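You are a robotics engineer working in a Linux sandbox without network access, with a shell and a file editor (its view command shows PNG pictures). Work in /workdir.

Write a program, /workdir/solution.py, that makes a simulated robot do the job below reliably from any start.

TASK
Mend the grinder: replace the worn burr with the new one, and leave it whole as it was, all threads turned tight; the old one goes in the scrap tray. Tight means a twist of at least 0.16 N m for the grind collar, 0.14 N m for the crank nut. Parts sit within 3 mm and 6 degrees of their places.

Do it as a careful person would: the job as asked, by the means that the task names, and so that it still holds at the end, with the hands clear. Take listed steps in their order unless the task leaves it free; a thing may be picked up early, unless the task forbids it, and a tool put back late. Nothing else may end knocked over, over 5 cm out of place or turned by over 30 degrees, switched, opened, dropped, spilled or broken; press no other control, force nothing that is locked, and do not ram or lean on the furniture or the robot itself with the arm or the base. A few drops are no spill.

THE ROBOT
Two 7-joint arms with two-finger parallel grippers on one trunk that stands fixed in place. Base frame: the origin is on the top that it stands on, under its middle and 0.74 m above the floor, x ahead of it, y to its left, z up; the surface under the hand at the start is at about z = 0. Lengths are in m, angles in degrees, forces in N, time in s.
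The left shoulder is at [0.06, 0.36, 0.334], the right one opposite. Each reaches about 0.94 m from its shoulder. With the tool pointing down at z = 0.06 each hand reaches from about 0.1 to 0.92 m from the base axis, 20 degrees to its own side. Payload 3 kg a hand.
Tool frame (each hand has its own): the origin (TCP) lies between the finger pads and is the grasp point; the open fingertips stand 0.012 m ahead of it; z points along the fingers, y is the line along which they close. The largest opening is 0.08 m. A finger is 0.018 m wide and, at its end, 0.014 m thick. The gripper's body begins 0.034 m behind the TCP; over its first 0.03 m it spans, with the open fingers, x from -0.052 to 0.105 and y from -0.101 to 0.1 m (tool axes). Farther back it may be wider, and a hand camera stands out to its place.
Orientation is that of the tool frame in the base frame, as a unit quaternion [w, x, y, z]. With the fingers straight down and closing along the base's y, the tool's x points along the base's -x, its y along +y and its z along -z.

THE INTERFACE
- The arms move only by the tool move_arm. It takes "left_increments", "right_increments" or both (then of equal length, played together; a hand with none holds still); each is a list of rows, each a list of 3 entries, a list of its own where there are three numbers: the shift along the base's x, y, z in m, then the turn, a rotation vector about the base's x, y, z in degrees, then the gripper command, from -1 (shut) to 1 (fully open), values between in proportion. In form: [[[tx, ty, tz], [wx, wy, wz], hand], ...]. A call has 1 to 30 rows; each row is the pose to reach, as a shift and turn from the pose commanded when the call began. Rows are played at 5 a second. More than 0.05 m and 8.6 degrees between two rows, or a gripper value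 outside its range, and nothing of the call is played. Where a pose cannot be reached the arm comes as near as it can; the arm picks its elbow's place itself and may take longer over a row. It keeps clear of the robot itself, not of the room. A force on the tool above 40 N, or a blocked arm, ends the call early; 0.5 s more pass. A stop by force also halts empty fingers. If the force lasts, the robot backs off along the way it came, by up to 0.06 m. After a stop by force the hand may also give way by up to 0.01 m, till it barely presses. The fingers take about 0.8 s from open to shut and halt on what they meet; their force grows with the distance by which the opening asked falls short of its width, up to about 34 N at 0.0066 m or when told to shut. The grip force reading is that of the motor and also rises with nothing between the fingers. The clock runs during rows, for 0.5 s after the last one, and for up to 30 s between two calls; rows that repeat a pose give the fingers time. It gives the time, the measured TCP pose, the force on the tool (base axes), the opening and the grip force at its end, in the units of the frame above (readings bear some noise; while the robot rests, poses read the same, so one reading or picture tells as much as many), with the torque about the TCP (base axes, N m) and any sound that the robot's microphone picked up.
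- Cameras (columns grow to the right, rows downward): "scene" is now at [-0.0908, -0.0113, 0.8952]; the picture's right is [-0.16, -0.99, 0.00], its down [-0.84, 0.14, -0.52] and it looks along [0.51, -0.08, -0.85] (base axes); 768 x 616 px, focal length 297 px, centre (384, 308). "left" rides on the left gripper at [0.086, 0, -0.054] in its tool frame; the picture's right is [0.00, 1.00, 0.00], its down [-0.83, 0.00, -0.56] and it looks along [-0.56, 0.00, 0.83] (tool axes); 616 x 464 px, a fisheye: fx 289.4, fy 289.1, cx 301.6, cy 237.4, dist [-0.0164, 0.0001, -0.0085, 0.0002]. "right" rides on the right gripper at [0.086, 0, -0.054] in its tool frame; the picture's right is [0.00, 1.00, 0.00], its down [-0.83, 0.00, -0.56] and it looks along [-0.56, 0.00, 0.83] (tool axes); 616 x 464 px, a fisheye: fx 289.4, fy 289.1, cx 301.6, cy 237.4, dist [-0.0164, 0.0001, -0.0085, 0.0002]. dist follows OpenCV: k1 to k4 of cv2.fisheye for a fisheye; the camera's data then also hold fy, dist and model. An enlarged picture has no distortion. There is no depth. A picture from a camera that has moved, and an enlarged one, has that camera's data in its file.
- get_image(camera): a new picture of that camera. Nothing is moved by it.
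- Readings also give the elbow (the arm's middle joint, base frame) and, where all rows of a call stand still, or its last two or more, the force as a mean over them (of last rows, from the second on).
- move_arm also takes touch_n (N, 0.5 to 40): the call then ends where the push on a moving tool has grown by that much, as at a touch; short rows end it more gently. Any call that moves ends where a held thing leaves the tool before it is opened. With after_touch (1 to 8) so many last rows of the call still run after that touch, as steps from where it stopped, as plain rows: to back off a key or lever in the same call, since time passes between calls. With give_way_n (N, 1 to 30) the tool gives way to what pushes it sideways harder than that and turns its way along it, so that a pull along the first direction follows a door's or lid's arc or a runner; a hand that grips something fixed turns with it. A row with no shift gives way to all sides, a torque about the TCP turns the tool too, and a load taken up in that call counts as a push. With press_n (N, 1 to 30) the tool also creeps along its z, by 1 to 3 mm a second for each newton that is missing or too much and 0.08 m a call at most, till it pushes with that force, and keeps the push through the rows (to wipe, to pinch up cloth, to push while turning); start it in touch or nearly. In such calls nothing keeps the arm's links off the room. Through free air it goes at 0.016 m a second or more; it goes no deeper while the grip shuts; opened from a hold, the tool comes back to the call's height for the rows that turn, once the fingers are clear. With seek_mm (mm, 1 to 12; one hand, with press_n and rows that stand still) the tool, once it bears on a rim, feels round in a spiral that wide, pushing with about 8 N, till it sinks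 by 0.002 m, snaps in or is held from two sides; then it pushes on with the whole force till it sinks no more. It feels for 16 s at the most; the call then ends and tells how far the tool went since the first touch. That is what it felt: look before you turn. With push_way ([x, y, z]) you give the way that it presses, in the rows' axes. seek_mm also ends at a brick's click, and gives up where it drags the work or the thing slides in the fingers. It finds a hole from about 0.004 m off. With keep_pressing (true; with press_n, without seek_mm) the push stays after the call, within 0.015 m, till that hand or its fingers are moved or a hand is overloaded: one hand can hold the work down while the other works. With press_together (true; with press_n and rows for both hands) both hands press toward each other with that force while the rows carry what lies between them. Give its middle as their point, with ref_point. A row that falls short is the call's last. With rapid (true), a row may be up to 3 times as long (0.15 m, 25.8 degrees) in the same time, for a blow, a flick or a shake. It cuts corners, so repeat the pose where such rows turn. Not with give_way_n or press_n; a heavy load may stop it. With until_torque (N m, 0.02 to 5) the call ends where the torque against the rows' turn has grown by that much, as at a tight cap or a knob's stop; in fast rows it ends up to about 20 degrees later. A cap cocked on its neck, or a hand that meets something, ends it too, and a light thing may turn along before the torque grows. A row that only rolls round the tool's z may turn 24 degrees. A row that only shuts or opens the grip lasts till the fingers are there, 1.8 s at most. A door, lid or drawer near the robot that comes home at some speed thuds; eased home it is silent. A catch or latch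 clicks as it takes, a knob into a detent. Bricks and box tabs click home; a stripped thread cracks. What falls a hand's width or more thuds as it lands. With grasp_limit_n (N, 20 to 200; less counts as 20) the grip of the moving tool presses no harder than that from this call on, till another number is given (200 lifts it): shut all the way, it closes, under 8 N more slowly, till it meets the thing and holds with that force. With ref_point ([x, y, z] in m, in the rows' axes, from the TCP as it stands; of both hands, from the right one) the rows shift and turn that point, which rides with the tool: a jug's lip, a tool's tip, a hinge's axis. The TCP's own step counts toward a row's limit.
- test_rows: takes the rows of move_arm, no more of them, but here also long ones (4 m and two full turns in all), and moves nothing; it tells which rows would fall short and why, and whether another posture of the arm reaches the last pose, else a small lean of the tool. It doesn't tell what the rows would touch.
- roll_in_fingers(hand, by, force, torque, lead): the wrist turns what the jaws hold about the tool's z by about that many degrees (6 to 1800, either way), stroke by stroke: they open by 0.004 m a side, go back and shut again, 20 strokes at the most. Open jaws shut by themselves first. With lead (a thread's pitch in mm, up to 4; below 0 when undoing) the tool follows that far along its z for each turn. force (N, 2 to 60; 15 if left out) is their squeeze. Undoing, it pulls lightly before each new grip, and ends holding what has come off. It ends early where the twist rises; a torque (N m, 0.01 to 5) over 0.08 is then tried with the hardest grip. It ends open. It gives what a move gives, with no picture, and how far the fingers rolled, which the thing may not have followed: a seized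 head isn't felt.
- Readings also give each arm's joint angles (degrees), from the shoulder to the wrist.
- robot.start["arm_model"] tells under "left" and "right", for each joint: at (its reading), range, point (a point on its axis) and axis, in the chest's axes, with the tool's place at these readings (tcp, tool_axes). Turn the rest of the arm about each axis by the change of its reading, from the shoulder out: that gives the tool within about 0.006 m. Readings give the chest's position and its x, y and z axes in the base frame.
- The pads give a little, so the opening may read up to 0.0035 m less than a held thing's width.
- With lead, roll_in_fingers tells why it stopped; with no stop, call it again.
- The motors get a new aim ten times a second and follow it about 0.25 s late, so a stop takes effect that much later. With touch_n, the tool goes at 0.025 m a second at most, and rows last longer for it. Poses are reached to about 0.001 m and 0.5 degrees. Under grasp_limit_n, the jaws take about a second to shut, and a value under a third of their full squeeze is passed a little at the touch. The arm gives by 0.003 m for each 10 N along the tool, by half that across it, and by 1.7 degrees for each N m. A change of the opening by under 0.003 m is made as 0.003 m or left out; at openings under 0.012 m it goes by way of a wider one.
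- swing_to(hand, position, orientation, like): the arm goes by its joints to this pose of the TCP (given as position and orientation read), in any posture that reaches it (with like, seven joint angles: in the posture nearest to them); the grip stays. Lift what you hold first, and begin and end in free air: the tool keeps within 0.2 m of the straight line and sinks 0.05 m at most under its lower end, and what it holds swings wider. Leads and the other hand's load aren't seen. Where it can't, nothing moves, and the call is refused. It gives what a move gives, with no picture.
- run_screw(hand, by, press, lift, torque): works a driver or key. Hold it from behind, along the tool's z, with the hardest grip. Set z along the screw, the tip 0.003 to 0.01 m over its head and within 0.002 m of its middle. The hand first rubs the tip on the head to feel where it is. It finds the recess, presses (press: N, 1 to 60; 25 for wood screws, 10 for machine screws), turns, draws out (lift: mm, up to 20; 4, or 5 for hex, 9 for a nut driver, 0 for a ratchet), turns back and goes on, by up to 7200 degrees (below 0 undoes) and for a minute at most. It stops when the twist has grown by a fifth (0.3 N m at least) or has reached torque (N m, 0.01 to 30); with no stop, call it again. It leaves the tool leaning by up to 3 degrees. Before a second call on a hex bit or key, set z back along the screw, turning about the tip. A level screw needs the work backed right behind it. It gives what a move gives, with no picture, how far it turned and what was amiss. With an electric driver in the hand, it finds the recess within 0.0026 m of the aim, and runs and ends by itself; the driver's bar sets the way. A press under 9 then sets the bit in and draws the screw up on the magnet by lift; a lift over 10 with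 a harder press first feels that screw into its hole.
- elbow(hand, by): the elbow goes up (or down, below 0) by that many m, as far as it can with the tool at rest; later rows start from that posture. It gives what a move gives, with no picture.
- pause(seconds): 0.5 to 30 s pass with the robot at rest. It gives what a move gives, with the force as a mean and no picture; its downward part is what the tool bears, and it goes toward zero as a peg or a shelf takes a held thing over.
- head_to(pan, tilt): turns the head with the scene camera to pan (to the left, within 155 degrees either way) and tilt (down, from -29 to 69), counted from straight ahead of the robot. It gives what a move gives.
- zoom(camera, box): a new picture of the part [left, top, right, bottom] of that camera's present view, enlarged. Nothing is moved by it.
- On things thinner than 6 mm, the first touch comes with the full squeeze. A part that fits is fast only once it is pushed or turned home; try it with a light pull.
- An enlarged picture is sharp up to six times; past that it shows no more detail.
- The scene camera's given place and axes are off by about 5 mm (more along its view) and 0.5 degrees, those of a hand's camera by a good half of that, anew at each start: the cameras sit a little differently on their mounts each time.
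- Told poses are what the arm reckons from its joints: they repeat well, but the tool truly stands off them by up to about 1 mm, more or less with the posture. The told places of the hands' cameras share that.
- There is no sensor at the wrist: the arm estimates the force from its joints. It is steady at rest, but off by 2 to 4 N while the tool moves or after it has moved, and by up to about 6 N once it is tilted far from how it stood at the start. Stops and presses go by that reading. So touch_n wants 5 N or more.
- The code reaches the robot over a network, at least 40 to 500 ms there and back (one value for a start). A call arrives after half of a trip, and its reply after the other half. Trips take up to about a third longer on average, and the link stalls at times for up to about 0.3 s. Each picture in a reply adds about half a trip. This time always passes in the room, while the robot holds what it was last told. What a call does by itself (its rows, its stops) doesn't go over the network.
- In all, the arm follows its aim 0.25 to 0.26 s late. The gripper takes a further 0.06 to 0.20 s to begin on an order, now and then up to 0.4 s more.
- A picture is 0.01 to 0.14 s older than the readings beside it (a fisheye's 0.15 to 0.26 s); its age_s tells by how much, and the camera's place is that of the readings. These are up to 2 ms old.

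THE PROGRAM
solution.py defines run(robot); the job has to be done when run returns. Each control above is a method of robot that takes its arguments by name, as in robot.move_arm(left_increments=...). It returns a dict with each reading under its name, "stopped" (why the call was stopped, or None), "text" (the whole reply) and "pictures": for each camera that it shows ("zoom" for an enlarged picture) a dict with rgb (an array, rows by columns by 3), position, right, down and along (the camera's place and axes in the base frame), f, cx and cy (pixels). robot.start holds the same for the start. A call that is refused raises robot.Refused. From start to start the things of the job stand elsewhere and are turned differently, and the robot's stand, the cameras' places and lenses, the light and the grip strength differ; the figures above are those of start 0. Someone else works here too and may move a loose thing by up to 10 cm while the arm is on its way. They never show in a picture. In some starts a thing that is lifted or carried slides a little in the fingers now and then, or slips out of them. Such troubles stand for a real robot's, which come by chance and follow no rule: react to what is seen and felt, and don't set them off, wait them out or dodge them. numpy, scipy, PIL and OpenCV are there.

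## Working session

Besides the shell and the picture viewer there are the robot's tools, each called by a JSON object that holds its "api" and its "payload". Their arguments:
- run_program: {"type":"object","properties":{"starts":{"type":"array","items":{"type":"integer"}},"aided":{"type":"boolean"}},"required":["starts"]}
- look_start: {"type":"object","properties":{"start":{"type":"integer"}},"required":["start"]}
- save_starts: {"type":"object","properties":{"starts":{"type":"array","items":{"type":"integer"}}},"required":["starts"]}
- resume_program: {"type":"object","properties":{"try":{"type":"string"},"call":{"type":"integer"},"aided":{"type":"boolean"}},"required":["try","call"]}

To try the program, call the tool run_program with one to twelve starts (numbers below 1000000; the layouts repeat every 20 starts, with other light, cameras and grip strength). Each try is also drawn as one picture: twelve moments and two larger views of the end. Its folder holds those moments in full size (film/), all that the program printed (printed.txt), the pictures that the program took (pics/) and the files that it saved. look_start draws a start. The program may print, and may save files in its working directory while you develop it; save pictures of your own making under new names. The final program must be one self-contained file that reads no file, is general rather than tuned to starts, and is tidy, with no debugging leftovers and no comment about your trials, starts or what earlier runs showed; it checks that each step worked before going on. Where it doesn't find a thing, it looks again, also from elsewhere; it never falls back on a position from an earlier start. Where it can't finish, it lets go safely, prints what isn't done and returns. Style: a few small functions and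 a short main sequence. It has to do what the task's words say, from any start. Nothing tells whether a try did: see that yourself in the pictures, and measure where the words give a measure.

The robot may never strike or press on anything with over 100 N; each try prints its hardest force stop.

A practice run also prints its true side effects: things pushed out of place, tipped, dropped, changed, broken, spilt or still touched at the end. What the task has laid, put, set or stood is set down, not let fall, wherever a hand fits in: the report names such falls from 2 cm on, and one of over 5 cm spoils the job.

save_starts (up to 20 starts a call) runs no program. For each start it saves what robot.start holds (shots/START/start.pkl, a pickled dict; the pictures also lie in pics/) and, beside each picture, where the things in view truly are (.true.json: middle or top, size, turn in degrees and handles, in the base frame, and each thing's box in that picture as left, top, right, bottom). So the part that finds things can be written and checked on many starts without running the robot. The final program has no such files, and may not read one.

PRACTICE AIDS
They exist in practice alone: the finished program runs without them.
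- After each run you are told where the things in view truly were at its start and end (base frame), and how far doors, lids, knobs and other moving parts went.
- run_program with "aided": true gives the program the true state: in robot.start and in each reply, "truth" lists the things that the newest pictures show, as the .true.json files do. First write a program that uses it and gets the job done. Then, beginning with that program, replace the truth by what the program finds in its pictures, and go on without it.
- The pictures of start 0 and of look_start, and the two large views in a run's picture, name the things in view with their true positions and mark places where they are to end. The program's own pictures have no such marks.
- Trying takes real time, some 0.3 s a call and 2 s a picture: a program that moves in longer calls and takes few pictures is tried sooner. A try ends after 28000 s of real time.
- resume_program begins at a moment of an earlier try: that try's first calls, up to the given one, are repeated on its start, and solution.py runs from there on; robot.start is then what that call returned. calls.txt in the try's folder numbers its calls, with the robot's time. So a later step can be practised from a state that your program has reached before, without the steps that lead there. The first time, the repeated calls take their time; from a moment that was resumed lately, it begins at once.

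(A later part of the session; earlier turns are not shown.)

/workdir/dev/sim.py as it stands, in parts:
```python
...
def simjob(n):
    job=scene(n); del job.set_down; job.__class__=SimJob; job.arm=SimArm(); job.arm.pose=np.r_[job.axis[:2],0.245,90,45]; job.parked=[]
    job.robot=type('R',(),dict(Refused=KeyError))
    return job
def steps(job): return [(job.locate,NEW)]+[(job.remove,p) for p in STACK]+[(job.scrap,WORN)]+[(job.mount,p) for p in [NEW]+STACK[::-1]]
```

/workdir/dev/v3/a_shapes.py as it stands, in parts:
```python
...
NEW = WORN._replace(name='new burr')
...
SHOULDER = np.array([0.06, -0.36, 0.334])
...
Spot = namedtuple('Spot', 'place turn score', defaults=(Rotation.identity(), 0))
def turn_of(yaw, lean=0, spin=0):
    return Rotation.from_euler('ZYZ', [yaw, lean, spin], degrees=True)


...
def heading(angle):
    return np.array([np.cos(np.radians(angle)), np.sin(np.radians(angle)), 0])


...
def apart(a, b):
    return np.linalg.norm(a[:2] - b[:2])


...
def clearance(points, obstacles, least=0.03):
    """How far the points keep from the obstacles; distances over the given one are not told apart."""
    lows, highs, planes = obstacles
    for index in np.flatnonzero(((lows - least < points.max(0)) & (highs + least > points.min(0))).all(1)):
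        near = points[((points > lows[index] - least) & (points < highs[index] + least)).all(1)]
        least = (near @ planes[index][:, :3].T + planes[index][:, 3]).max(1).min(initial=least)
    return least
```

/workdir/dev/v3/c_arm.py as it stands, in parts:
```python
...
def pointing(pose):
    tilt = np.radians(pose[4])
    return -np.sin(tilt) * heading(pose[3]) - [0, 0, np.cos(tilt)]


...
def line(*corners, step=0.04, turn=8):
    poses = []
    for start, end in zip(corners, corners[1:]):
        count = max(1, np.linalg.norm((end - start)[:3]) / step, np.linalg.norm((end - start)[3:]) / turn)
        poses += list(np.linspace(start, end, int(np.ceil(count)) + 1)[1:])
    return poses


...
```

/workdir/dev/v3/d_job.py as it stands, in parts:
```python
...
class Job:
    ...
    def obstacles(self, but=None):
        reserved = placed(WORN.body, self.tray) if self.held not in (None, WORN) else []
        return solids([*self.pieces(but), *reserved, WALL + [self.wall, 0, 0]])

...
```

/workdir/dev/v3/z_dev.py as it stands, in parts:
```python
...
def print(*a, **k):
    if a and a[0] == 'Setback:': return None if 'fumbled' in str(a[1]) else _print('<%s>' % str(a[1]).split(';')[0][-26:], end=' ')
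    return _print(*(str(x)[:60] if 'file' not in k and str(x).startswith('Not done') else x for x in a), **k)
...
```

```bash
cd /workdir; cat dev/v3/a_shapes.py; cat dev/t54.py; cat dev/t48.py; cat dev/sim.py; cat dev/build.sh
```

```text
"""Replace the grinder's worn burr with the right arm, guided by the head and hand cameras."""
from collections import namedtuple
from contextlib import suppress

import cv2
import numpy as np
from scipy.spatial import ConvexHull
from scipy.spatial.transform import Rotation


# ---------------------------------------------------------------- shapes
# A shape is a list of convex pieces, each an array of points. Sizes are written in mm and kept in m.

def disc(radius, z, sides=32, x=0):
    angles = (np.arange(sides) + 0.5) * 2 * np.pi / sides
    corner = radius / np.cos(np.pi / sides)
    return np.c_[x + corner * np.cos(angles), corner * np.sin(angles), np.full(sides, z)] / 1000


def turned(*profile, **kind):
    rings = [disc(radius, z, **kind) for radius, z in profile]
    return [np.vstack(pair) for pair in zip(rings, rings[1:])]


def box(*spans, step=np.inf):
    axes = [np.linspace(a, b, 2 + int((b - a) / step) if b > a else 1) for a, b in spans]
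    return np.stack(np.meshgrid(*axes), -1).reshape(-1, 3) / 1000


def face(z, *radii, sides=32):
    return [disc(radius, z + 0.05 * index * np.sign(z - 1), sides) for index, radius in enumerate(radii)]


class Part(namedtuple('Part', 'name seat hold tilt width period rests handles body top under')):
    """seat: height of its foot in the grinder. hold, tilt, width: its usual grip, the TCP that far over its foot.
    period: the turn after which it looks the same (0 if it is round). rests: the ways (lean, spin) it can lie.
    handles: the points by which it can be held otherwise. body, top, under: its shape and its two faces."""
    __hash__, __eq__ = object.__hash__, object.__eq__


ANY_WAY = [(0, 0), (90, 0), (180, 0)]
NUT = Part('crank nut', 0.181, 0.0155, 0, 0.024, 0, ANY_WAY, [(0, 0, 10)],
           turned((7, 0), (7, 4)) + turned((12, 4), (12, 15.5)), face(15.5, 12, 3.8), face(0, 7, 3.8))
NUT_STEM = [disc(7.2, 15.5)]  # the rim that only a nut on its head shows from above
CRANK = Part('crank', 0.168, 0.0165, 45, 0.0235, 360, [(0, 0), (79, 90), (79, -90), (80, 0), (159, 180)],
             [(75, 0, 35), (0, 0, 6.5), (40, 0, 6.5)],
             turned((12, 0), (12, 13), sides=12) + [box((12, 80), (-6, 6), (3, 10))]
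             + turned((6, 10), (12, 35), (8, 44), x=75),
             [box((11, 82), (-6, 6), (10, 10)), disc(12, 13, 12), disc(6.8, 13.05, 6), disc(11, 36, x=77)], [])
COVER = Part('hopper cover', 0.145, 0.0205, 0, 0.057, 0, ANY_WAY, [(0, 0, 12.5)],
             turned((25, 0), (25, 7)) + turned((28.7, 7), (28.7, 18)), face(18, 28.7, 8.7), face(0, 25, 8.7))
HOPPER = Part('hopper', 0.110, 0.031, 45, 0.058, 0, ANY_WAY + [(63, 0)], [(0, 0, 28)],
              turned((19.5, 0), (19.5, 8), (29, 20), (29, 42)), face(42, 29, 26), face(0, 19.5, 17))
COLLAR = Part('grind collar', 0.084, 0.030, 45, 0.058, 0, ANY_WAY, [(0, 0, 17)],
              turned((28.7, 0), (28.7, 34)), face(34, 28.7, 20.5), face(0, 28.7, 25))
RING = Part('grinding ring', 0.076, 0.035, 45, 0.042, 0, ANY_WAY, [(0, 0, 15)],
            turned((21, 0), (21, 30)), face(30, 21, 16.5), face(0, 21, 15))
WORN = Part('worn burr', 0.076, 0.088, 45, 0.016, 60, [(0, 0), (94, 0)], [(0, 0, z) for z in (78, 90, 60, 42, 14)],
            turned((13.5, 0), (10, 28)) + turned((8, 28), (8, 92)) + turned((6, 92), (6, 104), sides=6),
            [disc(7.9, 92)] + face(104, 6, 3.9, sides=6), [])
NEW = WORN._replace(name='new burr')
STACK = [NUT, CRANK, COVER, HOPPER, COLLAR, RING]
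POST_TOP = 0.1905

# The hand works a thread in strokes between the yaws low and high, by so many degrees a row.
Thread = namedtuple('Thread', 'pitch turns low high row torque')
THREADS = {NUT: Thread(0.001, 6, -20, 210, 23, 0.35), COLLAR: Thread(0.002, 3, 25, 140, 8, 0.6)}

# The things that stand round the parts: how each looks from afar, and the room that the hand leaves it.
GRINDER = [box((-55, 55), (-55, 55), (0, 76))] + turned((29, 84), (29, 163))
GRINDER_ROOM = ([box((-57, 57), (-57, 57), (0, 77)), box((-83, 83), (-15, 15), (0, 40)),
                 box((-15, 15), (-83, 83), (0, 40))] + turned((26, 76), (26, 96)) + turned((12, 96), (12, 195)))
TRAY = [box((-75, 75), (-60, 60), (0, 35)), box((-75, 75), (-60, 60), (35, 35))]
TRAY_ROOM = ([box((-80, 80), (-65, 65), (-10, 0))] + [box((x, x + 10), (-65, 65), (0, 37)) for x in (-80, 70)]
             + [box((-80, 80), (y, y + 10), (0, 37)) for y in (-65, 55)])
LEAFLET = [np.vstack([box((-96, 96), (-210, 210), (0, 0)), box((0, 0), (-210, 210), (265, 265))])]
LEAFLET_ROOM = [np.vstack([box((-106, 104), (-217, 217), (0, 0)), box((-10, 8), (-217, 217), (274, 274))])]
WALL = box((-15, 300), (-1500, 1500), (-100, 1500))
SHOULDER = np.array([0.06, -0.36, 0.334])
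ROBOT_FEET = turned((80, 0), (80, 30)) + [turned((110, 0), (110, 30))[0] + SHOULDER * [1, y, 0] for y in (1, -1)]

Spot = namedtuple('Spot', 'place turn score', defaults=(Rotation.identity(), 0))


def turn_of(yaw, lean=0, spin=0):
    return Rotation.from_euler('ZYZ', [yaw, lean, spin], degrees=True)


def placed(shape, spot):
    return [piece @ spot.turn.as_matrix().T + spot.place for piece in shape]


def heading(angle):
    return np.array([np.cos(np.radians(angle)), np.sin(np.radians(angle)), 0])


def unit(vector):
    return vector / np.linalg.norm(vector)


def bearing(vector):
    return np.degrees(np.arctan2(vector[1], vector[0]))


def facing(spot):
    return bearing(spot.turn.apply([1, 0, 0]))


def wrap(angle, period=360):
    return (angle + period / 2) % period - period / 2


def apart(a, b):
    return np.linalg.norm(a[:2] - b[:2])


def axis_of(spot):
    return spot.turn.apply([0, 0, 1])


def upright(spot):
    return axis_of(spot)[2] > 0.95


def bounds(shape, spot):
    points = np.vstack(placed(shape, spot))
    return points.min(0), points.max(0)


def middle_of(part, spot):
    return sum(bounds(part.body, spot)) / 2


def solids(pieces):
    return (np.array([piece.min(0) for piece in pieces]), np.array([piece.max(0) for piece in pieces]),
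            [ConvexHull(piece).equations for piece in pieces])


def clearance(points, obstacles, least=0.03):
    """How far the points keep from the obstacles; distances over the given one are not told apart."""
    lows, highs, planes = obstacles
    for index in np.flatnonzero(((lows - least < points.max(0)) & (highs + least > points.min(0))).all(1)):
        near = points[((points > lows[index] - least) & (points < highs[index] + least)).all(1)]
        least = (near @ planes[index][:, :3].T + planes[index][:, 3]).max(1).min(initial=least)
    return least
from lib import *
import kin,re
L=np.array([0.06,0.36]); out=[]
for f in sorted(glob.glob('/workdir/runs/03[0-4]_*/elbow.npy')):
    e=np.load(f); last=None; best=(9,)
    for q in e[:,3:]:
        if last is not None and abs(q-last).max()<2: continue
        last=q; t,R,pts,ax=kin.fk('right',q)
        if t[1]<0: continue
        pose=np.r_[t,np.degrees(np.arctan2(-R[0,1],R[1,1])),np.degrees(np.arctan2(R[2,0],-R[2,2]))]
        P_=np.vstack([hand_points(pose,.06),forearm_points(pose)]); d=np.linalg.norm(P_[:,:2]-L,axis=1); d[P_[:,2]>.5]=9
        if d.min()<best[0]: best=(d.min(),P_[d.argmin(),2],pose)
    other=open(f.replace('elbow.npy','log.txt')).read().count('other arm')
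    if best[0]<0.17 or other: print(f[14:26],'other',other,'d %.3f z %.2f'%best[:2],best[2])
from sim import *
from multiprocessing import Pool
def work(a):
    n,seed=a; rng=np.random.default_rng(seed*100+n); job=simjob(n); t0=time.time()
    job.wall+=rng.uniform(-.02,.02); job.axis=job.axis+np.r_[rng.normal(0,.001,2),0]
    job.spots[NEW]=Spot(job.spots[NEW].place,turn_of(rng.uniform(0,60)))
    if seed:
        O=job.obstacles(NEW)
        for _ in range(100):
            p=job.spots[NEW].place+rng.uniform(0,.1)*heading(rng.uniform(0,360))
            if clearance((p+[0,0,.02])[None],O,.1)>0.03: job.spots[NEW]=Spot(p,turn_of(rng.uniform(0,60))); break
    msg='ok'
    for f,p in steps(job):
        try: f(p); job.barred=[]
        except Setback as e: msg='FAIL %s %s %s at %s'%(f.__name__,p.name,e,job.arm.pose); break
    return n,seed,msg,round(job.arm.length,1),round(job.arm.worst,2),getattr(job.arm,'swings',0),round(time.time()-t0),job.arm.where
if __name__=='__main__':
    N=sorted(int(os.path.basename(d)) for d in glob.glob('/workdir/shots/*'))[:20]
    with Pool(2) as pool:
        for r in pool.map(work,[(n,s) for s in map(int,sys.argv[1:]) for n in N],1): print(*r)
# offline walk through the nominal job: only the planner is real
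from fake import *
class SimArm(FakeArm):
    opening=0.08; sound='snap'; length=0; worst=0; where=[]
    @property
    def position(s): return s.pose[:3]
    def reaches(s,corners): return FakeArm.reaches(s,line(s.pose,*corners,step=0.05))
    def move(s,pose,gap=None,step=0): s.length+=np.linalg.norm((pose-s.pose)[:3]); s.worst,s.where=max((s.worst,s.where),*((strain(p),np.round(p,2).tolist()) for p in line(s.pose,pose))); s.pose=pose.copy(); s.gap=gap or s.gap
    def play(s,poses,gaps=None,**k): s.pose=poses[-1].copy()
    def feel(s,z,*a,**k): s.pose=at_height(s.pose,z); return False
    def fingers(s,gap): s.gap=gap; s.opening=gap+0.009
    def settle(s): pass
    def raise_elbow(s): pass
    def swing_home(s): s.pose=HOME.copy(); s.swings=getattr(s,'swings',0)+1
class SimJob(Job):
    def locate(s,part): s.travel(s.viewpoint(part,s.spots[part]),open_gap(part))
    def locate_tray(s): s.travel(s.choose([(0,np.r_[s.tray.place[:2],0.22,yaw,45]) for yaw in YAWS],s.arm.gap,0.012))
    def unscrew(s,part,t): s.arm.pose=np.r_[s.axis[:2],s.arm.pose[2]+0.009,t.high,part.tilt]
    def tighten(s,part,t): s.arm.pose[3]=t.low+40
    def insert(s,part): s.arm.pose=at_height(s.arm.pose,part.seat+part.hold)
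    def align(s,part): s.travel(np.r_[s.axis[:2],0.245,90,45])
    def check_hold(s): pass
    def set_down(s,pose): s.travel(raised(pose,0.05)); s.arm.pose=pose.copy(); s.parked.append(np.round(pose[[0,1,3]]*[1000,1000,1]).astype(int).tolist()); s.let_go(s.carried(pose))
def simjob(n):
    job=scene(n); del job.set_down; job.__class__=SimJob; job.arm=SimArm(); job.arm.pose=np.r_[job.axis[:2],0.245,90,45]; job.parked=[]
    job.robot=type('R',(),dict(Refused=KeyError))
    return job
def steps(job): return [(job.locate,NEW)]+[(job.remove,p) for p in STACK]+[(job.scrap,WORN)]+[(job.mount,p) for p in [NEW]+STACK[::-1]]
cd /workdir/dev/v3; cat a_shapes.py b_view.py c_arm.py d_job.py "$@" > /workdir/solution.py
```

```bash
cd /workdir; ls runs | tail -30; grep -n '!!' runs/034_start230/log.txt | head -30; grep -n '!!' runs/034_start210/log.txt | head; cat dev/v3/z_dev.py
```

```text
032_start127
032_start128
032_start133
032_start136
032_start138
032_start139
033_start200
033_start201
033_start202
033_start203
033_start204
033_start205
033_start206
033_start207
033_start208
033_start209
033_start210
033_start211
034_start207
034_start210
034_start212
034_start213
034_start214
034_start215
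034_start216
034_start217
034_start218
034_start219
034_start230
034_start236
225: 733.7 c517 !! mount hopper cover there is no free way [0.1923 0.2023 0.07  ] [80.  0.]
295: 772.4 c596 !! grasp hopper cover there is no free way [0.1913 0.203  0.0631] [30. 45.]
296: 772.4 c596 !! mount hopper cover there is no free way [0.1913 0.203  0.0631] [30. 45.]
320: 782.2 c620 !! grasp hopper cover there is no free way [0.1914 0.2029 0.063 ] [30. 45.]
321: 782.2 c620 !! mount hopper cover there is no free way [0.1914 0.2029 0.063 ] [30. 45.]
345: 791.6 c644 !! grasp hopper cover there is no free way [0.1912 0.2021 0.0629] [30. 45.]
346: 791.6 c644 !! mount hopper cover there is no free way [0.1912 0.2021 0.0629] [30. 45.]
370: 801.6 c668 !! grasp hopper cover there is no free way [0.191  0.2032 0.0629] [30. 45.]
371: 801.6 c668 !! mount hopper cover there is no free way [0.191  0.2032 0.0629] [30. 45.]
395: 811.6 c692 !! grasp hopper cover there is no free way [0.191  0.2025 0.0628] [30. 45.]
396: 811.6 c692 !! mount hopper cover there is no free way [0.191  0.2025 0.0628] [30. 45.]
420: 821.6 c716 !! grasp hopper cover there is no free way [0.191  0.2033 0.0634] [30. 45.]
421: 821.6 c716 !! mount hopper cover there is no free way [0.191  0.2033 0.0634] [30. 45.]
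445: 831.6 c740 !! grasp hopper cover there is no free way [0.1907 0.2035 0.0635] [30. 45.]
446: 831.6 c740 !! mount hopper cover there is no free way [0.1907 0.2035 0.0635] [30. 45.]
128: 657.6 c365 !! confirm grinding ring Spot([ 215.2 -502.7    0. ] ypr[157.9   0.   79. ] 0.00) the grinding ring is not there [ 0.216  -0.5027  0.0754] [-30.  45.]
247: 919.3 c560 !! mount hopper cover there is no free way [0.1922 0.2015 0.071 ] [80.  0.]


# ================================================================ dev only
import functools, time as _time, traceback
LOG = open('log.txt', 'w')
NOW = [0.0, 0, 0]
TRUTH = {}
ELBOW = []
NAMES = {'crank': 'grinder crank', 'hopper': 'copper hopper'}
def log(*a):
    with np.printoptions(precision=4, suppress=True, linewidth=250):
        print('%6.1f c%d' % (NOW[0], NOW[1]), *a, file=LOG, flush=True)

def show(v):
    if isinstance(v, Part): return v.name
    if isinstance(v, Spot): return 'Spot(%s ypr%s %.2f)' % (np.round(v.place * 1000, 1), np.round([facing(v), np.degrees(np.arccos(np.clip(v.turn.apply([0, 0, 1])[2], -1, 1))), bearing(v.turn.apply([0, 0, 1]))], 1), v.score)
    if isinstance(v, np.ndarray) and v.size < 7: return str(np.round(v, 4).tolist())
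    if isinstance(v, (tuple,)) and not hasattr(v, '_fields'): return '(' + ' '.join(map(show, v)) + ')'
    if isinstance(v, (int, float, bool, np.floating)): return '%.4g' % v
    return '' if v is None else '.'

class Proxy:
    def __init__(self, robot): self.r, self.start, self.Refused = robot, robot.start, robot.Refused
    def __getattr__(self, name):
        def call(**kw):
            NOW[1] += 1
            r = getattr(self.r, name)(**kw)
            NOW[0] = r.get('time', NOW[0]); NOW[2] += len(r.get('pictures') or {})
            for t in r.get('truth', []): TRUTH[t['name']] = t
            if 'right_elbow' in r: ELBOW.append(r['right_elbow'] + r['right_joint angles'])
            opts = {k: v for k, v in kw.items() if not k.endswith('increments')}
            extra = [l for l in r['text'].split('\n') if l.startswith(('heard', 'the right', 'row'))]
            if name == 'move_arm' and (opts or extra or r['stopped']):
                log('     move', opts, (r['stopped'] or '')[:75], [e[:110] for e in extra], np.array(r['right_position']), np.array(r['right_force']), 'Tz', r['right_torque'][2], 'gap', r['right_finger_gap'])
            if name == 'elbow': log('     elbow', r['right_elbow'], r['right_joint angles'], r['stopped'] or '')
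            if name == 'test_rows' and not r['text'].startswith('every'): log('     test', r['text'][:130].replace('\n', ' '))
            if name in ('get_image', 'zoom'):
                p = list(r['pictures'].values())[0]
                log('     pic', NOW[2], name, 'tcp', np.array(JOB[0].arm.position), 'mount', JOB[0].eyes.mount)
            return r
        return call

import pickle
KEPT = []
_picture = Eyes.picture
def picture(self, centre, half):
    p = _picture(self, centre, half); LAST[0] = {k: v for k, v in p.items() if k != 'rgb'}; LAST[0]['n'] = NOW[2]
    return p
Eyes.picture = picture
LAST = [None]
def keep(name, part, a, out):
    plain = lambda x: (x.place, x.turn.as_quat(), x.score) if isinstance(x, Spot) else x
    KEPT.append(dict(kind=name, part=part.name, args=[plain(x) for x in a[2:]], out=plain(out), pic=LAST[0], call=NOW[1], truth=TRUTH.get(NAMES.get(part.name, part.name))))
    pickle.dump(KEPT, open('kept.pkl', 'wb'))
_strays = View.strays
def strays(self, known, wall):
    out = _strays(self, known, wall)
    KEPT.append(dict(kind='strays', known=known, wall=wall, out=out, pic=LAST[0], call=NOW[1], corner=self.corner, truth=dict(TRUTH)))
    log('   strays', [np.round(p[:2] * 1000).tolist() for p in out][:12])
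    return out
View.strays = strays

def traced(owner, name, before=False):
    f = getattr(owner, name) if isinstance(owner, type) else owner[name]
    @functools.wraps(f)
    def g(*a, **k):
        args = ' '.join(show(x) for x in a if show(x) != '.')
        if before: log('>>', name, args)
        t0 = _time.process_time()
        try: out = f(*a, **k)
        except Setback as e:
            log('!!', name, args, e, JOB[0].arm.position, JOB[0].arm.pose[3:]); raise
        if not before:
            part = next((x for x in a if isinstance(x, Part)), None)
            if name in ('find', 'recognise'): keep(name, part, a, out)
            t = part and TRUTH.get(NAMES.get(part.name, part.name))
            log('  ', name, args, '->', show(out), '[%.1fs]' % (_time.process_time() - t0), 'TRUE %s' % [t['centre'], t['yaw'], t['tilt'], t['foot_top_z']] if t and name in ('find', 'recognise') else '')
        return out
    if isinstance(owner, type): setattr(owner, name, g)
    else: owner[name] = g

for n in 'survey remove scrap mount withdraw free_hand locate locate_tray align park insert tighten unscrew grasp'.split(): traced(Job, n, True)
for n in 'choose twist landing confirm'.split(): traced(Job, n)
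traced(Arm, 'swing_home', True)
for n in 'find recognise calibrate'.split(): traced(Eyes, n)
traced(globals(), 'read_scene')
JOB = [None]
_print = print
def print(*a, **k):
    if a and a[0] == 'Setback:': return None if 'fumbled' in str(a[1]) else _print('<%s>' % str(a[1]).split(';')[0][-26:], end=' ')
    return _print(*(str(x)[:60] if 'file' not in k and str(x).startswith('Not done') else x for x in a), **k)
_init = Job.__init__
def _remember(self, robot): JOB[0] = self; _init(self, robot)
Job.__init__ = _remember
_run = run
def run(robot):
    try: _run(Proxy(robot))
    except Exception: log(traceback.format_exc()); print(traceback.format_exc()[-400:])
    np.save('elbow.npy', np.array(ELBOW)); log('elbow lowest', min(ELBOW, key=lambda e: e[2]))
    log('END', TRUTH.get('mill scrap'), show(JOB[0].tray))
```

```bash
cd /workdir; sed -n 190,240p runs/034_start230/log.txt | cut -c1-260; grep -n "choose" runs/034_start230/log.txt | head -30 | cut -c1-200
```

```text
 733.7 c483      test right hand would fall short: row 1, 2 (row 1: the arm would meet the other arm; short by 0.252 m and 0.0 degrees; another posture 
 733.7 c484      test right hand would fall short: row 1, 2 (row 1: the arm would meet the other arm; short by 0.252 m and 0.0 degrees; another posture 
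 733.7 c485      test right hand would fall short: row 1, 2 (row 1: the arm would meet the other arm; short by 0.252 m and 0.0 degrees; another posture 
 733.7 c486      test right hand would fall short: row 1, 2 (row 1: the arm would meet the other arm; short by 0.252 m and 0.0 degrees; another posture 
 733.7 c487      test right hand would fall short: row 1, 2, 3, 4 (row 1: the arm would meet the other arm; short by 0.252 m and 0.0 degrees; another po
 733.7 c488      test right hand would fall short: row 1, 2 (row 1: the arm would meet the other arm; short by 0.252 m and 0.0 degrees; another posture 
 733.7 c489      test right hand would fall short: row 1, 2 (row 1: the arm would meet the other arm; short by 0.252 m and 0.0 degrees; another posture 
 733.7 c490      test right hand would fall short: row 1, 2, 3 (row 1: the arm would meet the other arm; short by 0.252 m and 0.0 degrees; another postu
 733.7 c491      test right hand would fall short: row 1, 2 (row 1: the arm would meet the other arm; short by 0.252 m and 0.0 degrees; another posture 
 733.7 c492      test right hand would fall short: row 1, 2 (row 1: the arm would meet the other arm; short by 0.252 m and 0.0 degrees; another posture 
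 733.7 c493      test right hand would fall short: row 1, 2 (row 1: the arm would meet the other arm; short by 0.252 m and 0.0 degrees; another posture 
 733.7 c494      test right hand would fall short: row 1, 2 (row 1: the arm would meet the other arm; short by 0.252 m and 0.0 degrees; another posture 
 733.7 c495      test right hand would fall short: row 1, 2, 3 (row 1: the arm would meet the other arm; short by 0.252 m and 0.0 degrees; another postu
 733.7 c496      test right hand would fall short: row 1, 2 (row 1: the arm would meet the other arm; short by 0.252 m and 0.0 degrees; another posture 
 733.7 c497      test right hand would fall short: row 1, 2 (row 1: the arm would meet the other arm; short by 0.252 m and 0.0 degrees; another posture 
 733.7 c498      test right hand would fall short: row 1, 2, 3, 4 (row 1: the arm would meet the other arm; short by 0.153 m and 0.0 degrees; another po
 733.7 c499      test right hand would fall short: row 1, 2, 3, 4, 5 (row 1: the arm would meet the other arm; short by 0.153 m and 0.0 degrees; another
 733.7 c500      test right hand would fall short: row 1, 2, 3, 4 (row 1: the arm would meet the other arm; short by 0.153 m and 0.0 degrees; another po
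 733.7 c501      test right hand would fall short: row 1, 2, 3, 4, 5 (row 1: the arm would meet the other arm; short by 0.153 m and 0.0 degrees; another
 733.7 c502      test right hand would fall short: row 1, 2 (row 1: the arm would meet the other arm; short by 0.153 m and 0.0 degrees; another posture 
 733.7 c503      test right hand would fall short: row 1, 2, 3, 4 (row 1: the arm would meet the other arm; short by 0.153 m and 0.0 degrees; another po
 733.7 c504      test right hand would fall short: row 1, 2, 3, 4, 5 (row 1: the arm would meet the other arm; short by 0.153 m and 0.0 degrees; another
 733.7 c505      test right hand would fall short: row 1, 2, 3, 4 (row 1: the arm would meet the other arm; short by 0.153 m and 0.0 degrees; another po
 733.7 c506      test right hand would fall short: row 1, 2, 3, 4, 5 (row 1: the arm would meet the other arm; short by 0.153 m and 0.0 degrees; another
 733.7 c507      test right hand would fall short: row 1, 2 (row 1: the arm would meet the other arm; short by 0.153 m and 0.0 degrees; another posture 
 733.7 c508      test right hand would fall short: row 1 (row 1: the arm would meet the other arm; short by 0.031 m and 0.0 degrees; another posture of 
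 733.7 c509      test right hand would fall short: row 1 (row 1: the arm would meet the other arm; short by 0.031 m and 0.0 degrees; another posture of 
 733.7 c510      test right hand would fall short: row 1, 2 (row 1: the arm would meet the other arm; short by 0.031 m and 0.0 degrees; another posture 
 733.7 c511      test right hand would fall short: row 1 (row 1: the arm would meet the other arm; short by 0.031 m and 0.0 degrees; another posture of 
 733.7 c512      test right hand would fall short: row 1 (row 1: the arm would meet the other arm; short by 0.071 m and 0.0 degrees; another posture of 
 733.7 c513      test right hand would fall short: row 1 (row 1: the arm would meet the other arm; short by 0.031 m and 0.0 degrees; another posture of 
 733.7 c514      test right hand would fall short: row 1 (row 1: the arm would meet the other arm; short by 0.031 m and 0.0 degrees; another posture of 
 733.7 c515      test right hand would fall short: row 1, 2 (row 1: the arm would meet the other arm; short by 0.031 m and 0.0 degrees; another posture 
 733.7 c516      test right hand would fall short: row 1 (row 1: the arm would meet the other arm; short by 0.031 m and 0.0 degrees; another posture of 
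 733.7 c517      test right hand would fall short: row 1 (row 1: the arm would meet the other arm; short by 0.052 m and 0.0 degrees; another posture of 
 733.7 c517 !! mount hopper cover there is no free way [0.1923 0.2023 0.07  ] [80.  0.]
 733.7 c517 >> free_hand 
 743.4 c519 >> park 
 743.4 c519    landing  -> (0.0205 0) [0.0s] 
 743.4 c520      test right hand would fall short: row 1, 2 (row 1: the arm would meet the other arm; short by 0.253 m and 0.0 degrees; another posture 
 743.4 c521      test right hand would fall short: row 1, 2 (row 1: the arm would meet the other arm; short by 0.253 m and 0.0 degrees; another posture 
 743.4 c522      test right hand would fall short: row 1, 2 (row 1: the arm would meet the other arm; short by 0.253 m and 0.0 degrees; another posture 
 743.4 c523      test right hand would fall short: row 1, 2 (row 1: the arm would meet the other arm; short by 0.253 m and 0.0 degrees; another posture 
 743.4 c524      test right hand would fall short: row 1, 2, 3, 4 (row 1: the arm would meet the other arm; short by 0.253 m and 0.0 degrees; another po
 743.4 c525      test right hand would fall short: row 1, 2 (row 1: the arm would meet the other arm; short by 0.253 m and 0.0 degrees; another posture 
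 743.4 c526      test right hand would fall short: row 1, 2 (row 1: the arm would meet the other arm; short by 0.253 m and 0.0 degrees; another posture 
 743.4 c527      test right hand would fall short: row 1, 2 (row 1: the arm would meet the other arm; short by 0.253 m and 0.0 degrees; another posture 
 743.4 c528      test right hand would fall short: row 1, 2 (row 1: the arm would meet the other arm; short by 0.253 m and 0.0 degrees; another posture 
 743.4 c529      test right hand would fall short: row 1, 2, 3, 4 (row 1: the arm would meet the other arm; short by 0.253 m and 0.0 degrees; another po
 743.4 c530      test right hand would fall short: row 1, 2 (row 1: the arm would meet the other arm; short by 0.253 m and 0.0 degrees; another posture 
 743.4 c531      test right hand would fall short: row 1, 2 (row 1: the arm would meet the other arm; short by 0.253 m and 0.0 degrees; another posture 
20:  55.8 c54    choose 0.08 0.02 -> [0.25, 0.05, 0.37, 80.0, 20.0] [0.1s] 
27:  62.4 c65    choose 0.036 0.012 -> [0.3614, 0.0643, 0.149, 70.0, 45.0] [0.1s] 
38: 156.2 c104    choose 0.044 0.025 -> [0.4533, 0.1297, 0.0155, 71.2298, 0.0] [1.1s] 
45: 183.8 c124    choose 0.0435 0.025 -> [0.2867, -0.4297, 0.0165, -37.0995, 45.0] [1.8s] 
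52: 216.8 c144    choose 0.077 0.025 -> [0.1914, 0.2027, 0.0205, 156.8533, 0.0] [1.1s] 
60: 245.2 c164    choose 0.078 0.025 -> [0.2629, -0.2351, 0.031, 91.6136, 45.0] [0.9s] 
68: 370.4 c205    choose 0.078 0.025 -> [0.2152, -0.5027, 0.03, -22.5908, 45.0] [0.7s] 
75: 407.3 c227    choose 0.062 0.025 -> [0.5486, 0.0568, 0.035, 120.4645, 45.0] [0.8s] 
81: 433.9 c247    choose 0.007 0.012 -> [0.3714, 0.2907, 0.22, -20.0, 45.0] [0.1s] 
83: 441.9 c256    choose 0.036 0.012 -> [0.3706, 0.292, 0.092, -20.0, 45.0] [0.1s] 
86: 452.6 c266    choose 0.036 0.012 -> [0.3706, 0.292, 0.153, -20.0, 45.0] [0.1s] 
93: 455.9 c274    choose 0.036 0.012 -> [0.3592, 0.0654, 0.149, 70.0, 45.0] [0.1s] 
99: 463.1 c283    choose 0.036 0.012 -> [0.3594, 0.0648, 0.088, 30.0, 45.0] [0.2s] 
114: 508.4 c325    choose 0.062 0.012 -> [0.5486, 0.0568, 0.075, 120.0, 45.0] [0.1s] 
120: 515.1 c334    choose 0.062 0.012 -> [0.5488, 0.0572, 0.035, 120.0, 45.0] [0.1s] 
127: 542.2 c355    choose 0.078 0.012 -> [0.2152, -0.5027, 0.079, -40.0, 45.0] [0.1s] 
133: 552.1 c365    choose 0.078 0.012 -> [0.2152, -0.5021, 0.03, -20.0, 45.0] [0.1s] 
151: 669.6 c406    choose 0.078 0.012 -> [0.2629, -0.2351, 0.087, 70.0, 45.0] [0.1s] 
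157: 675.8 c415    choose 0.078 0.012 -> [0.2635, -0.2359, 0.031, 80.0, 45.0] [0.1s] 
165: 709.2 c444    choose 0.077 0.012 -> [0.1914, 0.2027, 0.063, 30.0, 45.0] [0.1s] 
172: 715.6 c454    choose 0.077 0.012 -> [0.1923, 0.2023, 0.0205, 80.0, 0.0] [0.1s] 
269: 743.4 c560    choose 0.077 0.025 -> [0.1914, 0.2027, 0.0205, 156.8533, 0.0] [1.4s] 
274: 761.8 c572    choose 0.077 0.012 -> [0.1914, 0.2027, 0.063, 30.0, 45.0] [0.1s] 
284: 772.4 c586    choose 0.077 0.012 -> [0.191, 0.2031, 0.0205, 80.0, 0.0] [0.1s] 
300: 778.4 c600    choose 0.077 0.012 -> [0.191, 0.2031, 0.063, 30.0, 45.0] [0.1s] 
309: 782.2 c610    choose 0.077 0.012 -> [0.1909, 0.203, 0.0205, 80.0, 0.0] [0.1s] 
325: 788.2 c624    choose 0.077 0.012 -> [0.1909, 0.203, 0.063, 30.0, 45.0] [0.1s] 
334: 791.6 c634    choose 0.077 0.012 -> [0.1909, 0.2031, 0.0205, 80.0, 0.0] [0.1s] 
350: 797.7 c648    choose 0.077 0.012 -> [0.1909, 0.2031, 0.063, 30.0, 45.0] [0.1s] 
359: 801.6 c658    choose 0.077 0.012 -> [0.1909, 0.203, 0.0205, 80.0, 0.0] [0.1s] 
```

```bash
cd /workdir; grep -h "other arm" runs/03*/log.txt runs/028*/log.txt | cut -c1-50 | awk '{print $3,$4,$5,$6}' | sort | uniq -c | sort -rn | head; grep -l "other arm" runs/0*/log.txt; cat dev/fake.py; cd dev; python t54.py | head -40
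```

```text
    228 test right hand would
runs/023_start44/log.txt
runs/023_start46/log.txt
runs/023_start50/log.txt
runs/026_start73/log.txt
runs/026_start74/log.txt
runs/026_start76/log.txt
runs/026_start77/log.txt
runs/026_start78/log.txt
runs/028_start90/log.txt
runs/034_start210/log.txt
runs/034_start230/log.txt
# offline planner harness
from lib import *
import kin
class FakeArm:
    def __init__(s): s.pose=HOME.copy(); s.gap=0.08; s.joints=np.zeros(7); s.tests=0
    def reaches(s,corners):
        s.tests+=1
        for p in corners:
            w=wrist_of(p); d=np.linalg.norm(w-SHOULDER); roll=p[3]-bearing(p[:3]-SHOULDER)
            if d>0.712 or d<0.21 or np.hypot(*w[:2])<0.08 or not -115<roll<205 or apart(w,SHOULDER*[1,-1,1])<0.2: return False
        return True
def scene(n):
    T={t['name']:t for f in glob.glob('/workdir/shots/%d/pics/*.true.json'%n)+glob.glob('/workdir/shots/%d/*.true.json'%n) for t in (lambda j:j if isinstance(j,list) else j.get('things',j.get('truth',[])))(json.load(open(f)))}
    job=Job.__new__(Job); job.arm=FakeArm(); job.held=None; job.upset=job.missing=False; job.barred=[]
    job.axis=np.array(T['hopper cover']['centre'])*[1,1,0]; job.wall=job.axis[0]+0.42; job.crank_yaw=-90
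    tr=T['mill scrap']; job.tray=Spot(np.array(tr.get('centre',tr.get('top')))*[1,1,0],turn_of(tr['yaw']))
    lf=T['leaflet']
    job.fixtures=ROBOT_FEET+placed(LEAFLET_ROOM,Spot(np.array(lf['centre'])*[1,1,0],turn_of(lf['yaw']+90)))+placed(GRINDER_ROOM,Spot(job.axis))
    job.spots={p:job.seat(p) for p in STACK+[WORN]}; job.spots[NEW]=Spot(np.array(T['new burr']['centre'])*[1,1,0])
    def set_down(pose):
        job.spots[job.held]=job.carried(pose); job.held=None; job.arm.pose=raised(pose,0.05)
    job.set_down=set_down
    return job
def hold(job,part,pose):
    spot=job.spots.pop(part); inv=tool_turn(pose).inv()
    job.held=part; job.grip=Spot(inv.apply(spot.place-pose[:3]),inv*spot.turn); job.arm.pose=at_height(pose,0.23) if job.over_post(pose) else raised(pose,0.05)
def resting(part,xy,yaw,rest):
    t=turn_of(yaw,*rest); lo,hi=bounds(part.body,Spot(np.zeros(3),t)); return Spot(np.r_[xy[:2]-(lo+hi)[:2]/2,-lo[2]],t)
def settle(part,spot):
    best=max((resting(part,middle_of(part,spot),y,r) for r in part.rests for y in range(0,360,5)),key=lambda s:s.turn.apply([0,0,1])@spot.turn.apply([0,0,1])+(s.turn.apply([1,0,0])@spot.turn.apply([1,0,0]) if part is CRANK else 0))
    return best
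030_start101 other 0 d 0.139 z 0.46 [ 0.25  0.25  0.37 -0.28 19.91]
030_start102 other 0 d 0.153 z 0.25 [ 0.14  0.06  0.04 50.14 44.83]
030_start103 other 0 d 0.084 z 0.46 [ 0.25  0.19  0.24 77.47 54.85]
030_start104 other 0 d 0.112 z 0.31 [  0.34   0.15   0.15 170.    44.97]
030_start106 other 0 d 0.121 z 0.34 [  0.36   0.15   0.18 170.08  45.29]
030_start107 other 0 d 0.122 z 0.34 [  0.4    0.19   0.18 169.94  45.17]
030_start97/ other 0 d 0.140 z 0.46 [ 0.25  0.25  0.37  0.27 19.91]
031_start109 other 0 d 0.162 z 0.47 [ 0.26  0.08  0.24 69.91 45.07]
031_start110 other 0 d 0.113 z 0.27 [  0.27   0.05   0.12 140.22  45.3 ]
031_start111 other 0 d 0.123 z 0.11 [ 0.14  0.15  0.08 20.21 44.9 ]
031_start112 other 0 d 0.160 z 0.12 [ 0.17  0.11  0.03 40.05 44.77]
031_start114 other 0 d 0.146 z 0.27 [ 0.22  0.2   0.24 19.95 44.75]
031_start115 other 0 d 0.132 z 0.19 [ 0.16  0.15  0.11 30.02 44.76]
031_start116 other 0 d 0.138 z 0.33 [ 0.2   0.23  0.3  10.06 44.84]
031_start117 other 0 d 0.142 z 0.09 [ 0.21  0.18  0.06 34.01 45.05]
031_start118 other 0 d 0.144 z 0.39 [   0.34    0.29    0.15 -149.84   25.08]
031_start119 other 0 d 0.139 z 0.46 [ 0.25  0.25  0.37 -0.23 20.03]
032_start121 other 0 d 0.143 z 0.34 [ 0.17  0.13  0.24 37.55 45.26]
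032_start122 other 0 d 0.154 z 0.25 [ 0.14  0.06  0.03 49.79 44.66]
032_start123 other 0 d 0.117 z 0.23 [ 0.2   0.1   0.02 66.32 44.79]
032_start124 other 0 d 0.139 z 0.46 [ 0.25  0.25  0.37 -0.07 19.95]
032_start125 other 0 d 0.139 z 0.46 [ 0.25  0.25  0.37 -0.22 20.05]
032_start126 other 0 d 0.132 z 0.34 [  0.43   0.23   0.18 170.1   45.01]
032_start127 other 0 d 0.144 z 0.26 [ 0.14  0.13  0.22 20.16 45.33]
032_start128 other 0 d 0.142 z 0.27 [  0.39   0.28   0.12 170.2   24.73]
032_start133 other 0 d 0.140 z 0.46 [ 0.25  0.25  0.37  0.03 20.13]
032_start136 other 0 d 0.140 z 0.46 [ 0.25  0.25  0.37 -0.08 19.93]
032_start138 other 0 d 0.077 z 0.45 [ 0.24  0.12  0.24 90.01 45.18]
032_start139 other 0 d 0.137 z 0.27 [  0.39   0.14   0.11 160.21  44.69]
034_start207 other 0 d 0.143 z 0.34 [ 0.17  0.13  0.24 37.7  44.83]
034_start210 other 104 d 0.112 z 0.23 [ 0.19  0.2   0.2  29.7  44.79]
034_start212 other 0 d 0.156 z 0.27 [ 0.19  0.08  0.05 53.57 45.02]
034_start213 other 0 d 0.144 z 0.10 [ 0.14  0.13  0.07 20.19 45.32]
034_start214 other 0 d 0.141 z 0.33 [ 0.12  0.08  0.24 42.48 45.33]
034_start215 other 0 d 0.130 z 0.38 [ 0.16  0.15  0.3  30.02 45.31]
034_start216 other 0 d 0.116 z 0.26 [  0.37   0.16   0.1  169.98  45.05]
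034_start217 other 0 d 0.142 z 0.12 [ 0.21  0.18  0.09 34.06 44.79]
034_start218 other 0 d 0.159 z 0.07 [ 0.17  0.11  0.03 40.33 44.8 ]
034_start230 other 120 d 0.111 z 0.10 [ 0.19  0.2   0.06 30.2  44.9 ]
034_start236 other 0 d 0.136 z 0.25 [ 0.2   0.23  0.22  9.9  45.21]
```

```bash
cd /workdir/dev; cat edit.py; cat lib.py; cp -r v3 v3_033; cat > e51.py <<'EOF'
from edit import *
EOF
cat > t55.py <<'EOF'
from sim import *
from multiprocessing import Pool
L=SHOULDER*[1,-1,1]
def ends(p):
    palm=p[:3]-0.1*pointing(p); return min(apart(palm+s*heading(p[3]+90),L) for s in (-.1,.1))
def work(a):
    n,seed=a; rng=np.random.default_rng(seed*100+n); job=simjob(n)
    job.wall+=rng.uniform(-.02,.02); job.axis=job.axis+np.r_[rng.normal(0,.001,2),0]
    job.spots[NEW]=Spot(job.spots[NEW].place,turn_of(rng.uniform(0,60)))
    if seed:
        O=job.obstacles(NEW)
        for _ in range(100):
            p=job.spots[NEW].place+rng.uniform(0,.1)*heading(rng.uniform(0,360))
            if clearance((p+[0,0,.02])[None],O,.1)>0.03: job.spots[NEW]=Spot(p,turn_of(rng.uniform(0,60))); break
    near=[9,None]; mv=job.arm.move
    def move(pose,gap=None,step=0):
        for p in line(job.arm.pose,pose):
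            if p[2]<0.3 and ends(p)<near[0]: near[:]=ends(p),np.round(p,2).tolist()
        mv(pose,gap)
    job.arm.move=move
    msg='ok'
    for f,p in steps(job):
        try: f(p); job.barred=[]
        except Setback as e: msg='FAIL %s %s %s at %s'%(f.__name__,p.name,e,job.arm.pose); break
    return n,seed,msg,round(job.arm.length,1),'%.3f'%near[0],near[1],' '.join('%d,%d,%d'%tuple(p) for p in job.parked)
if __name__=='__main__':
    N=sorted(int(os.path.basename(d)) for d in glob.glob('/workdir/shots/*'))[:20]
    with Pool(2) as pool:
        for r in pool.map(work,[(n,s) for s in map(int,sys.argv[1:]) for n in N],1): print(*r)
EOF
time python t55.py 0 > /tmp/before.txt; cat /tmp/before.txt
```

```text
def sub(path, pairs):
    s=open(path).read()
    for a,b in pairs:
        assert s.count(a)==1,(path,a[:50],s.count(a))
        s=s.replace(a,b)
    open(path,'w').write(s)
def between(path,a,b,new):
    s=open(path).read(); i=s.index(a); j=s.index(b,i); open(path,'w').write(s[:i]+new+s[j:])
import sys, pickle, glob, json, time, os
sys.path.insert(0,'/workdir/dev')
exec(''.join(open('/workdir/dev/v3/'+f).read() for f in ('a_shapes.py','b_view.py','c_arm.py','d_job.py')))
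from util import load, save
from index import index
np.set_printoptions(precision=2,suppress=True,linewidth=220)
P={'crank nut':NUT,'grinder crank':CRANK,'hopper cover':COVER,'copper hopper':HOPPER,'grind collar':COLLAR,'grinding ring':RING,'worn burr':WORN,'new burr':NEW}
def frame(p): return np.array([p['right'],p['down'],p['along']]).T
def fix(p,t): return dict(p,position=p['position']+frame(p)@t)
def draw(v,shape,spot,size=300):
    im=np.clip(v.rgb,0,255).astype(np.uint8); k=size/im.shape[0]
    im=cv2.resize(im,(size,size),interpolation=cv2.INTER_CUBIC)
    for pc in placed(shape,spot):
        cv2.polylines(im,[cv2.convexHull(np.int32(((v.pixels(pc)+0.5)*k-0.5)*16))],True,(0,255,255),1,cv2.LINE_AA,4)
    return im
def sheet(path,ims,cols):
    ims=list(ims)+[ims[0]*0]*(-len(ims)%cols)
    save(path,np.vstack([np.hstack(ims[i:i+cols]) for i in range(0,len(ims),cols)]))
def label(im,t): cv2.putText(im,t,(3,12),0,0.42,(255,255,0),1,cv2.LINE_AA); return im
MOUNT=np.array([0,-0.0411,-0.093])
def loadz(d):
    p=load(d['zoom']); q=load(d['full'])
    p['position']=d['tcp']+(p['position']-q['position'])+frame(p)@MOUNT
    return p
def kept(run):
    files=sorted((f for f in glob.glob(run+'/pics/*.png') if not os.path.basename(f).startswith('000')),key=lambda p:int(os.path.basename(p).split('_')[0]))
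    out=pickle.load(open(run+'/kept.pkl','rb'))
    for k in out: k['file']=files[k['pic']['n']-1]; k['run']=run
    return out
def pic_of(k): return dict(k['pic'],rgb=cv2.imread(k['file'])[:,:,::-1].copy())
def spot_of(t): return Spot(t[0],Rotation.from_quat(t[1]),t[2])
PN={p.name:p for p in P.values()}
def lean_of(s): return np.degrees(np.arccos(np.clip(s.turn.apply([0,0,1])[2],-1,1)))
0 0 ok 13.1 0.231 [0.29, 0.09, 0.3, 70.0, 45.0] 549,-16,55 477,32,83 477,130,70 144,-186,64 310,-430,44 596,57,138 287,90,70
1 0 ok 13.6 0.179 [0.24, 0.13, 0.07, 60.0, 33.75] 239,130,90 334,-284,56 382,-162,72 144,57,19 215,227,-5 168,-138,64 441,250,170
2 0 ok 13.0 0.179 [0.24, 0.13, 0.07, 60.0, 33.75] 239,130,90 215,-211,84 549,57,60 310,-308,32 144,57,19 168,-138,64 527,251,160
3 0 ok 14.6 0.163 [0.19, 0.13, 0.22, 40.0, 45.0] 501,-41,56 168,32,55 572,-89,28 191,130,35 596,32,136 215,-503,-63 402,139,160
4 0 ok 14.0 0.152 [0.14, 0.11, 0.22, 40.0, 45.0] 549,130,65 191,-162,76 239,-41,61 310,-186,115 144,105,20 263,-357,1 314,265,-10
5 0 ok 12.5 0.201 [0.24, 0.11, 0.24, 50.0, 45.0] 239,32,85 525,-114,48 596,-65,49 310,-381,15 144,-186,64 239,105,49 448,116,120
6 0 ok 16.3 0.164 [0.12, 0.08, 0.24, 42.25, 45.0] 549,105,64 239,-527,-23 215,178,154 263,-308,54 287,-600,-27 120,81,42 365,181,-10
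7 0 ok 14.5 0.149 [0.17, 0.13, 0.24, 37.61, 45.0] 430,81,90 549,8,117 525,81,64 168,130,38 239,-503,-39 263,-600,-30 355,250,-20
8 0 ok 12.5 0.230 [0.24, 0.06, 0.24, 66.75, 45.0] 334,57,77 215,-41,84 596,-65,49 239,57,67 263,-332,28 406,81,152 543,210,160
9 0 ok 13.9 0.222 [0.26, 0.08, 0.24, 70.0, 45.0] 263,81,85 287,154,26 215,-16,26 239,-259,9 263,251,-8 239,-454,-28 505,149,140
10 0 ok 15.0 0.099 [0.19, 0.2, 0.07, 57.78, 20.0] 477,154,91 287,-405,-51 191,203,157 263,-235,92 239,-503,-19 549,57,120 371,292,-20
11 0 ok 13.1 0.146 [0.14, 0.15, 0.22, 20.0, 45.0] 453,32,65 263,-308,54 477,-41,57 144,154,1 549,57,120 525,154,148 322,268,-10
12 0 ok 12.6 0.187 [0.19, 0.08, 0.24, 53.41, 45.0] 596,32,56 215,-16,86 406,-211,63 263,-259,26 191,81,53 572,105,142 368,233,-20
13 0 ok 14.2 0.161 [0.14, 0.13, 0.09, 20.29, 45.0] 263,105,86 144,130,20 215,32,88 596,-114,105 263,203,10 215,-527,-47 450,61,90 168,-41,51
14 0 ok 13.3 0.164 [0.24, 0.15, 0.07, 62.22, 25.0] 525,-16,56 168,105,37 239,154,91 525,-138,66 620,-41,110 239,-478,-53 446,170,160
15 0 ok 13.0 0.145 [0.16, 0.15, 0.3, 30.0, 45.0] 453,-41,59 406,32,69 382,130,77 525,-114,88 501,57,123 477,178,152 161,146,30
16 0 ok 16.5 0.179 [0.22, 0.16, 0.3, 34.0, 45.0] 406,130,75 477,8,81 501,105,67 358,227,-17 168,-551,-41 263,-600,-70 199,232,10 406,57,90
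17 0 ok 13.2 0.169 [0.22, 0.18, 0.24, 33.92, 45.0] 310,57,79 215,-41,84 310,154,84 287,-332,27 191,57,52 215,178,34 513,117,130
18 0 ok 15.9 0.165 [0.17, 0.11, 0.22, 40.0, 45.0] 430,81,90 168,105,37 525,32,60 525,154,148 239,-503,-19 334,-527,-51 343,283,-10
19 0 ok 17.2 0.233 [0.3, 0.1, 0.3, 70.0, 45.0] 501,-41,56 572,8,116 501,81,65 239,-478,-33 263,-600,-30 120,-600,-36 303,104,70
real	1m55.309s
user	3m48.483s
sys	0m0.232s
```

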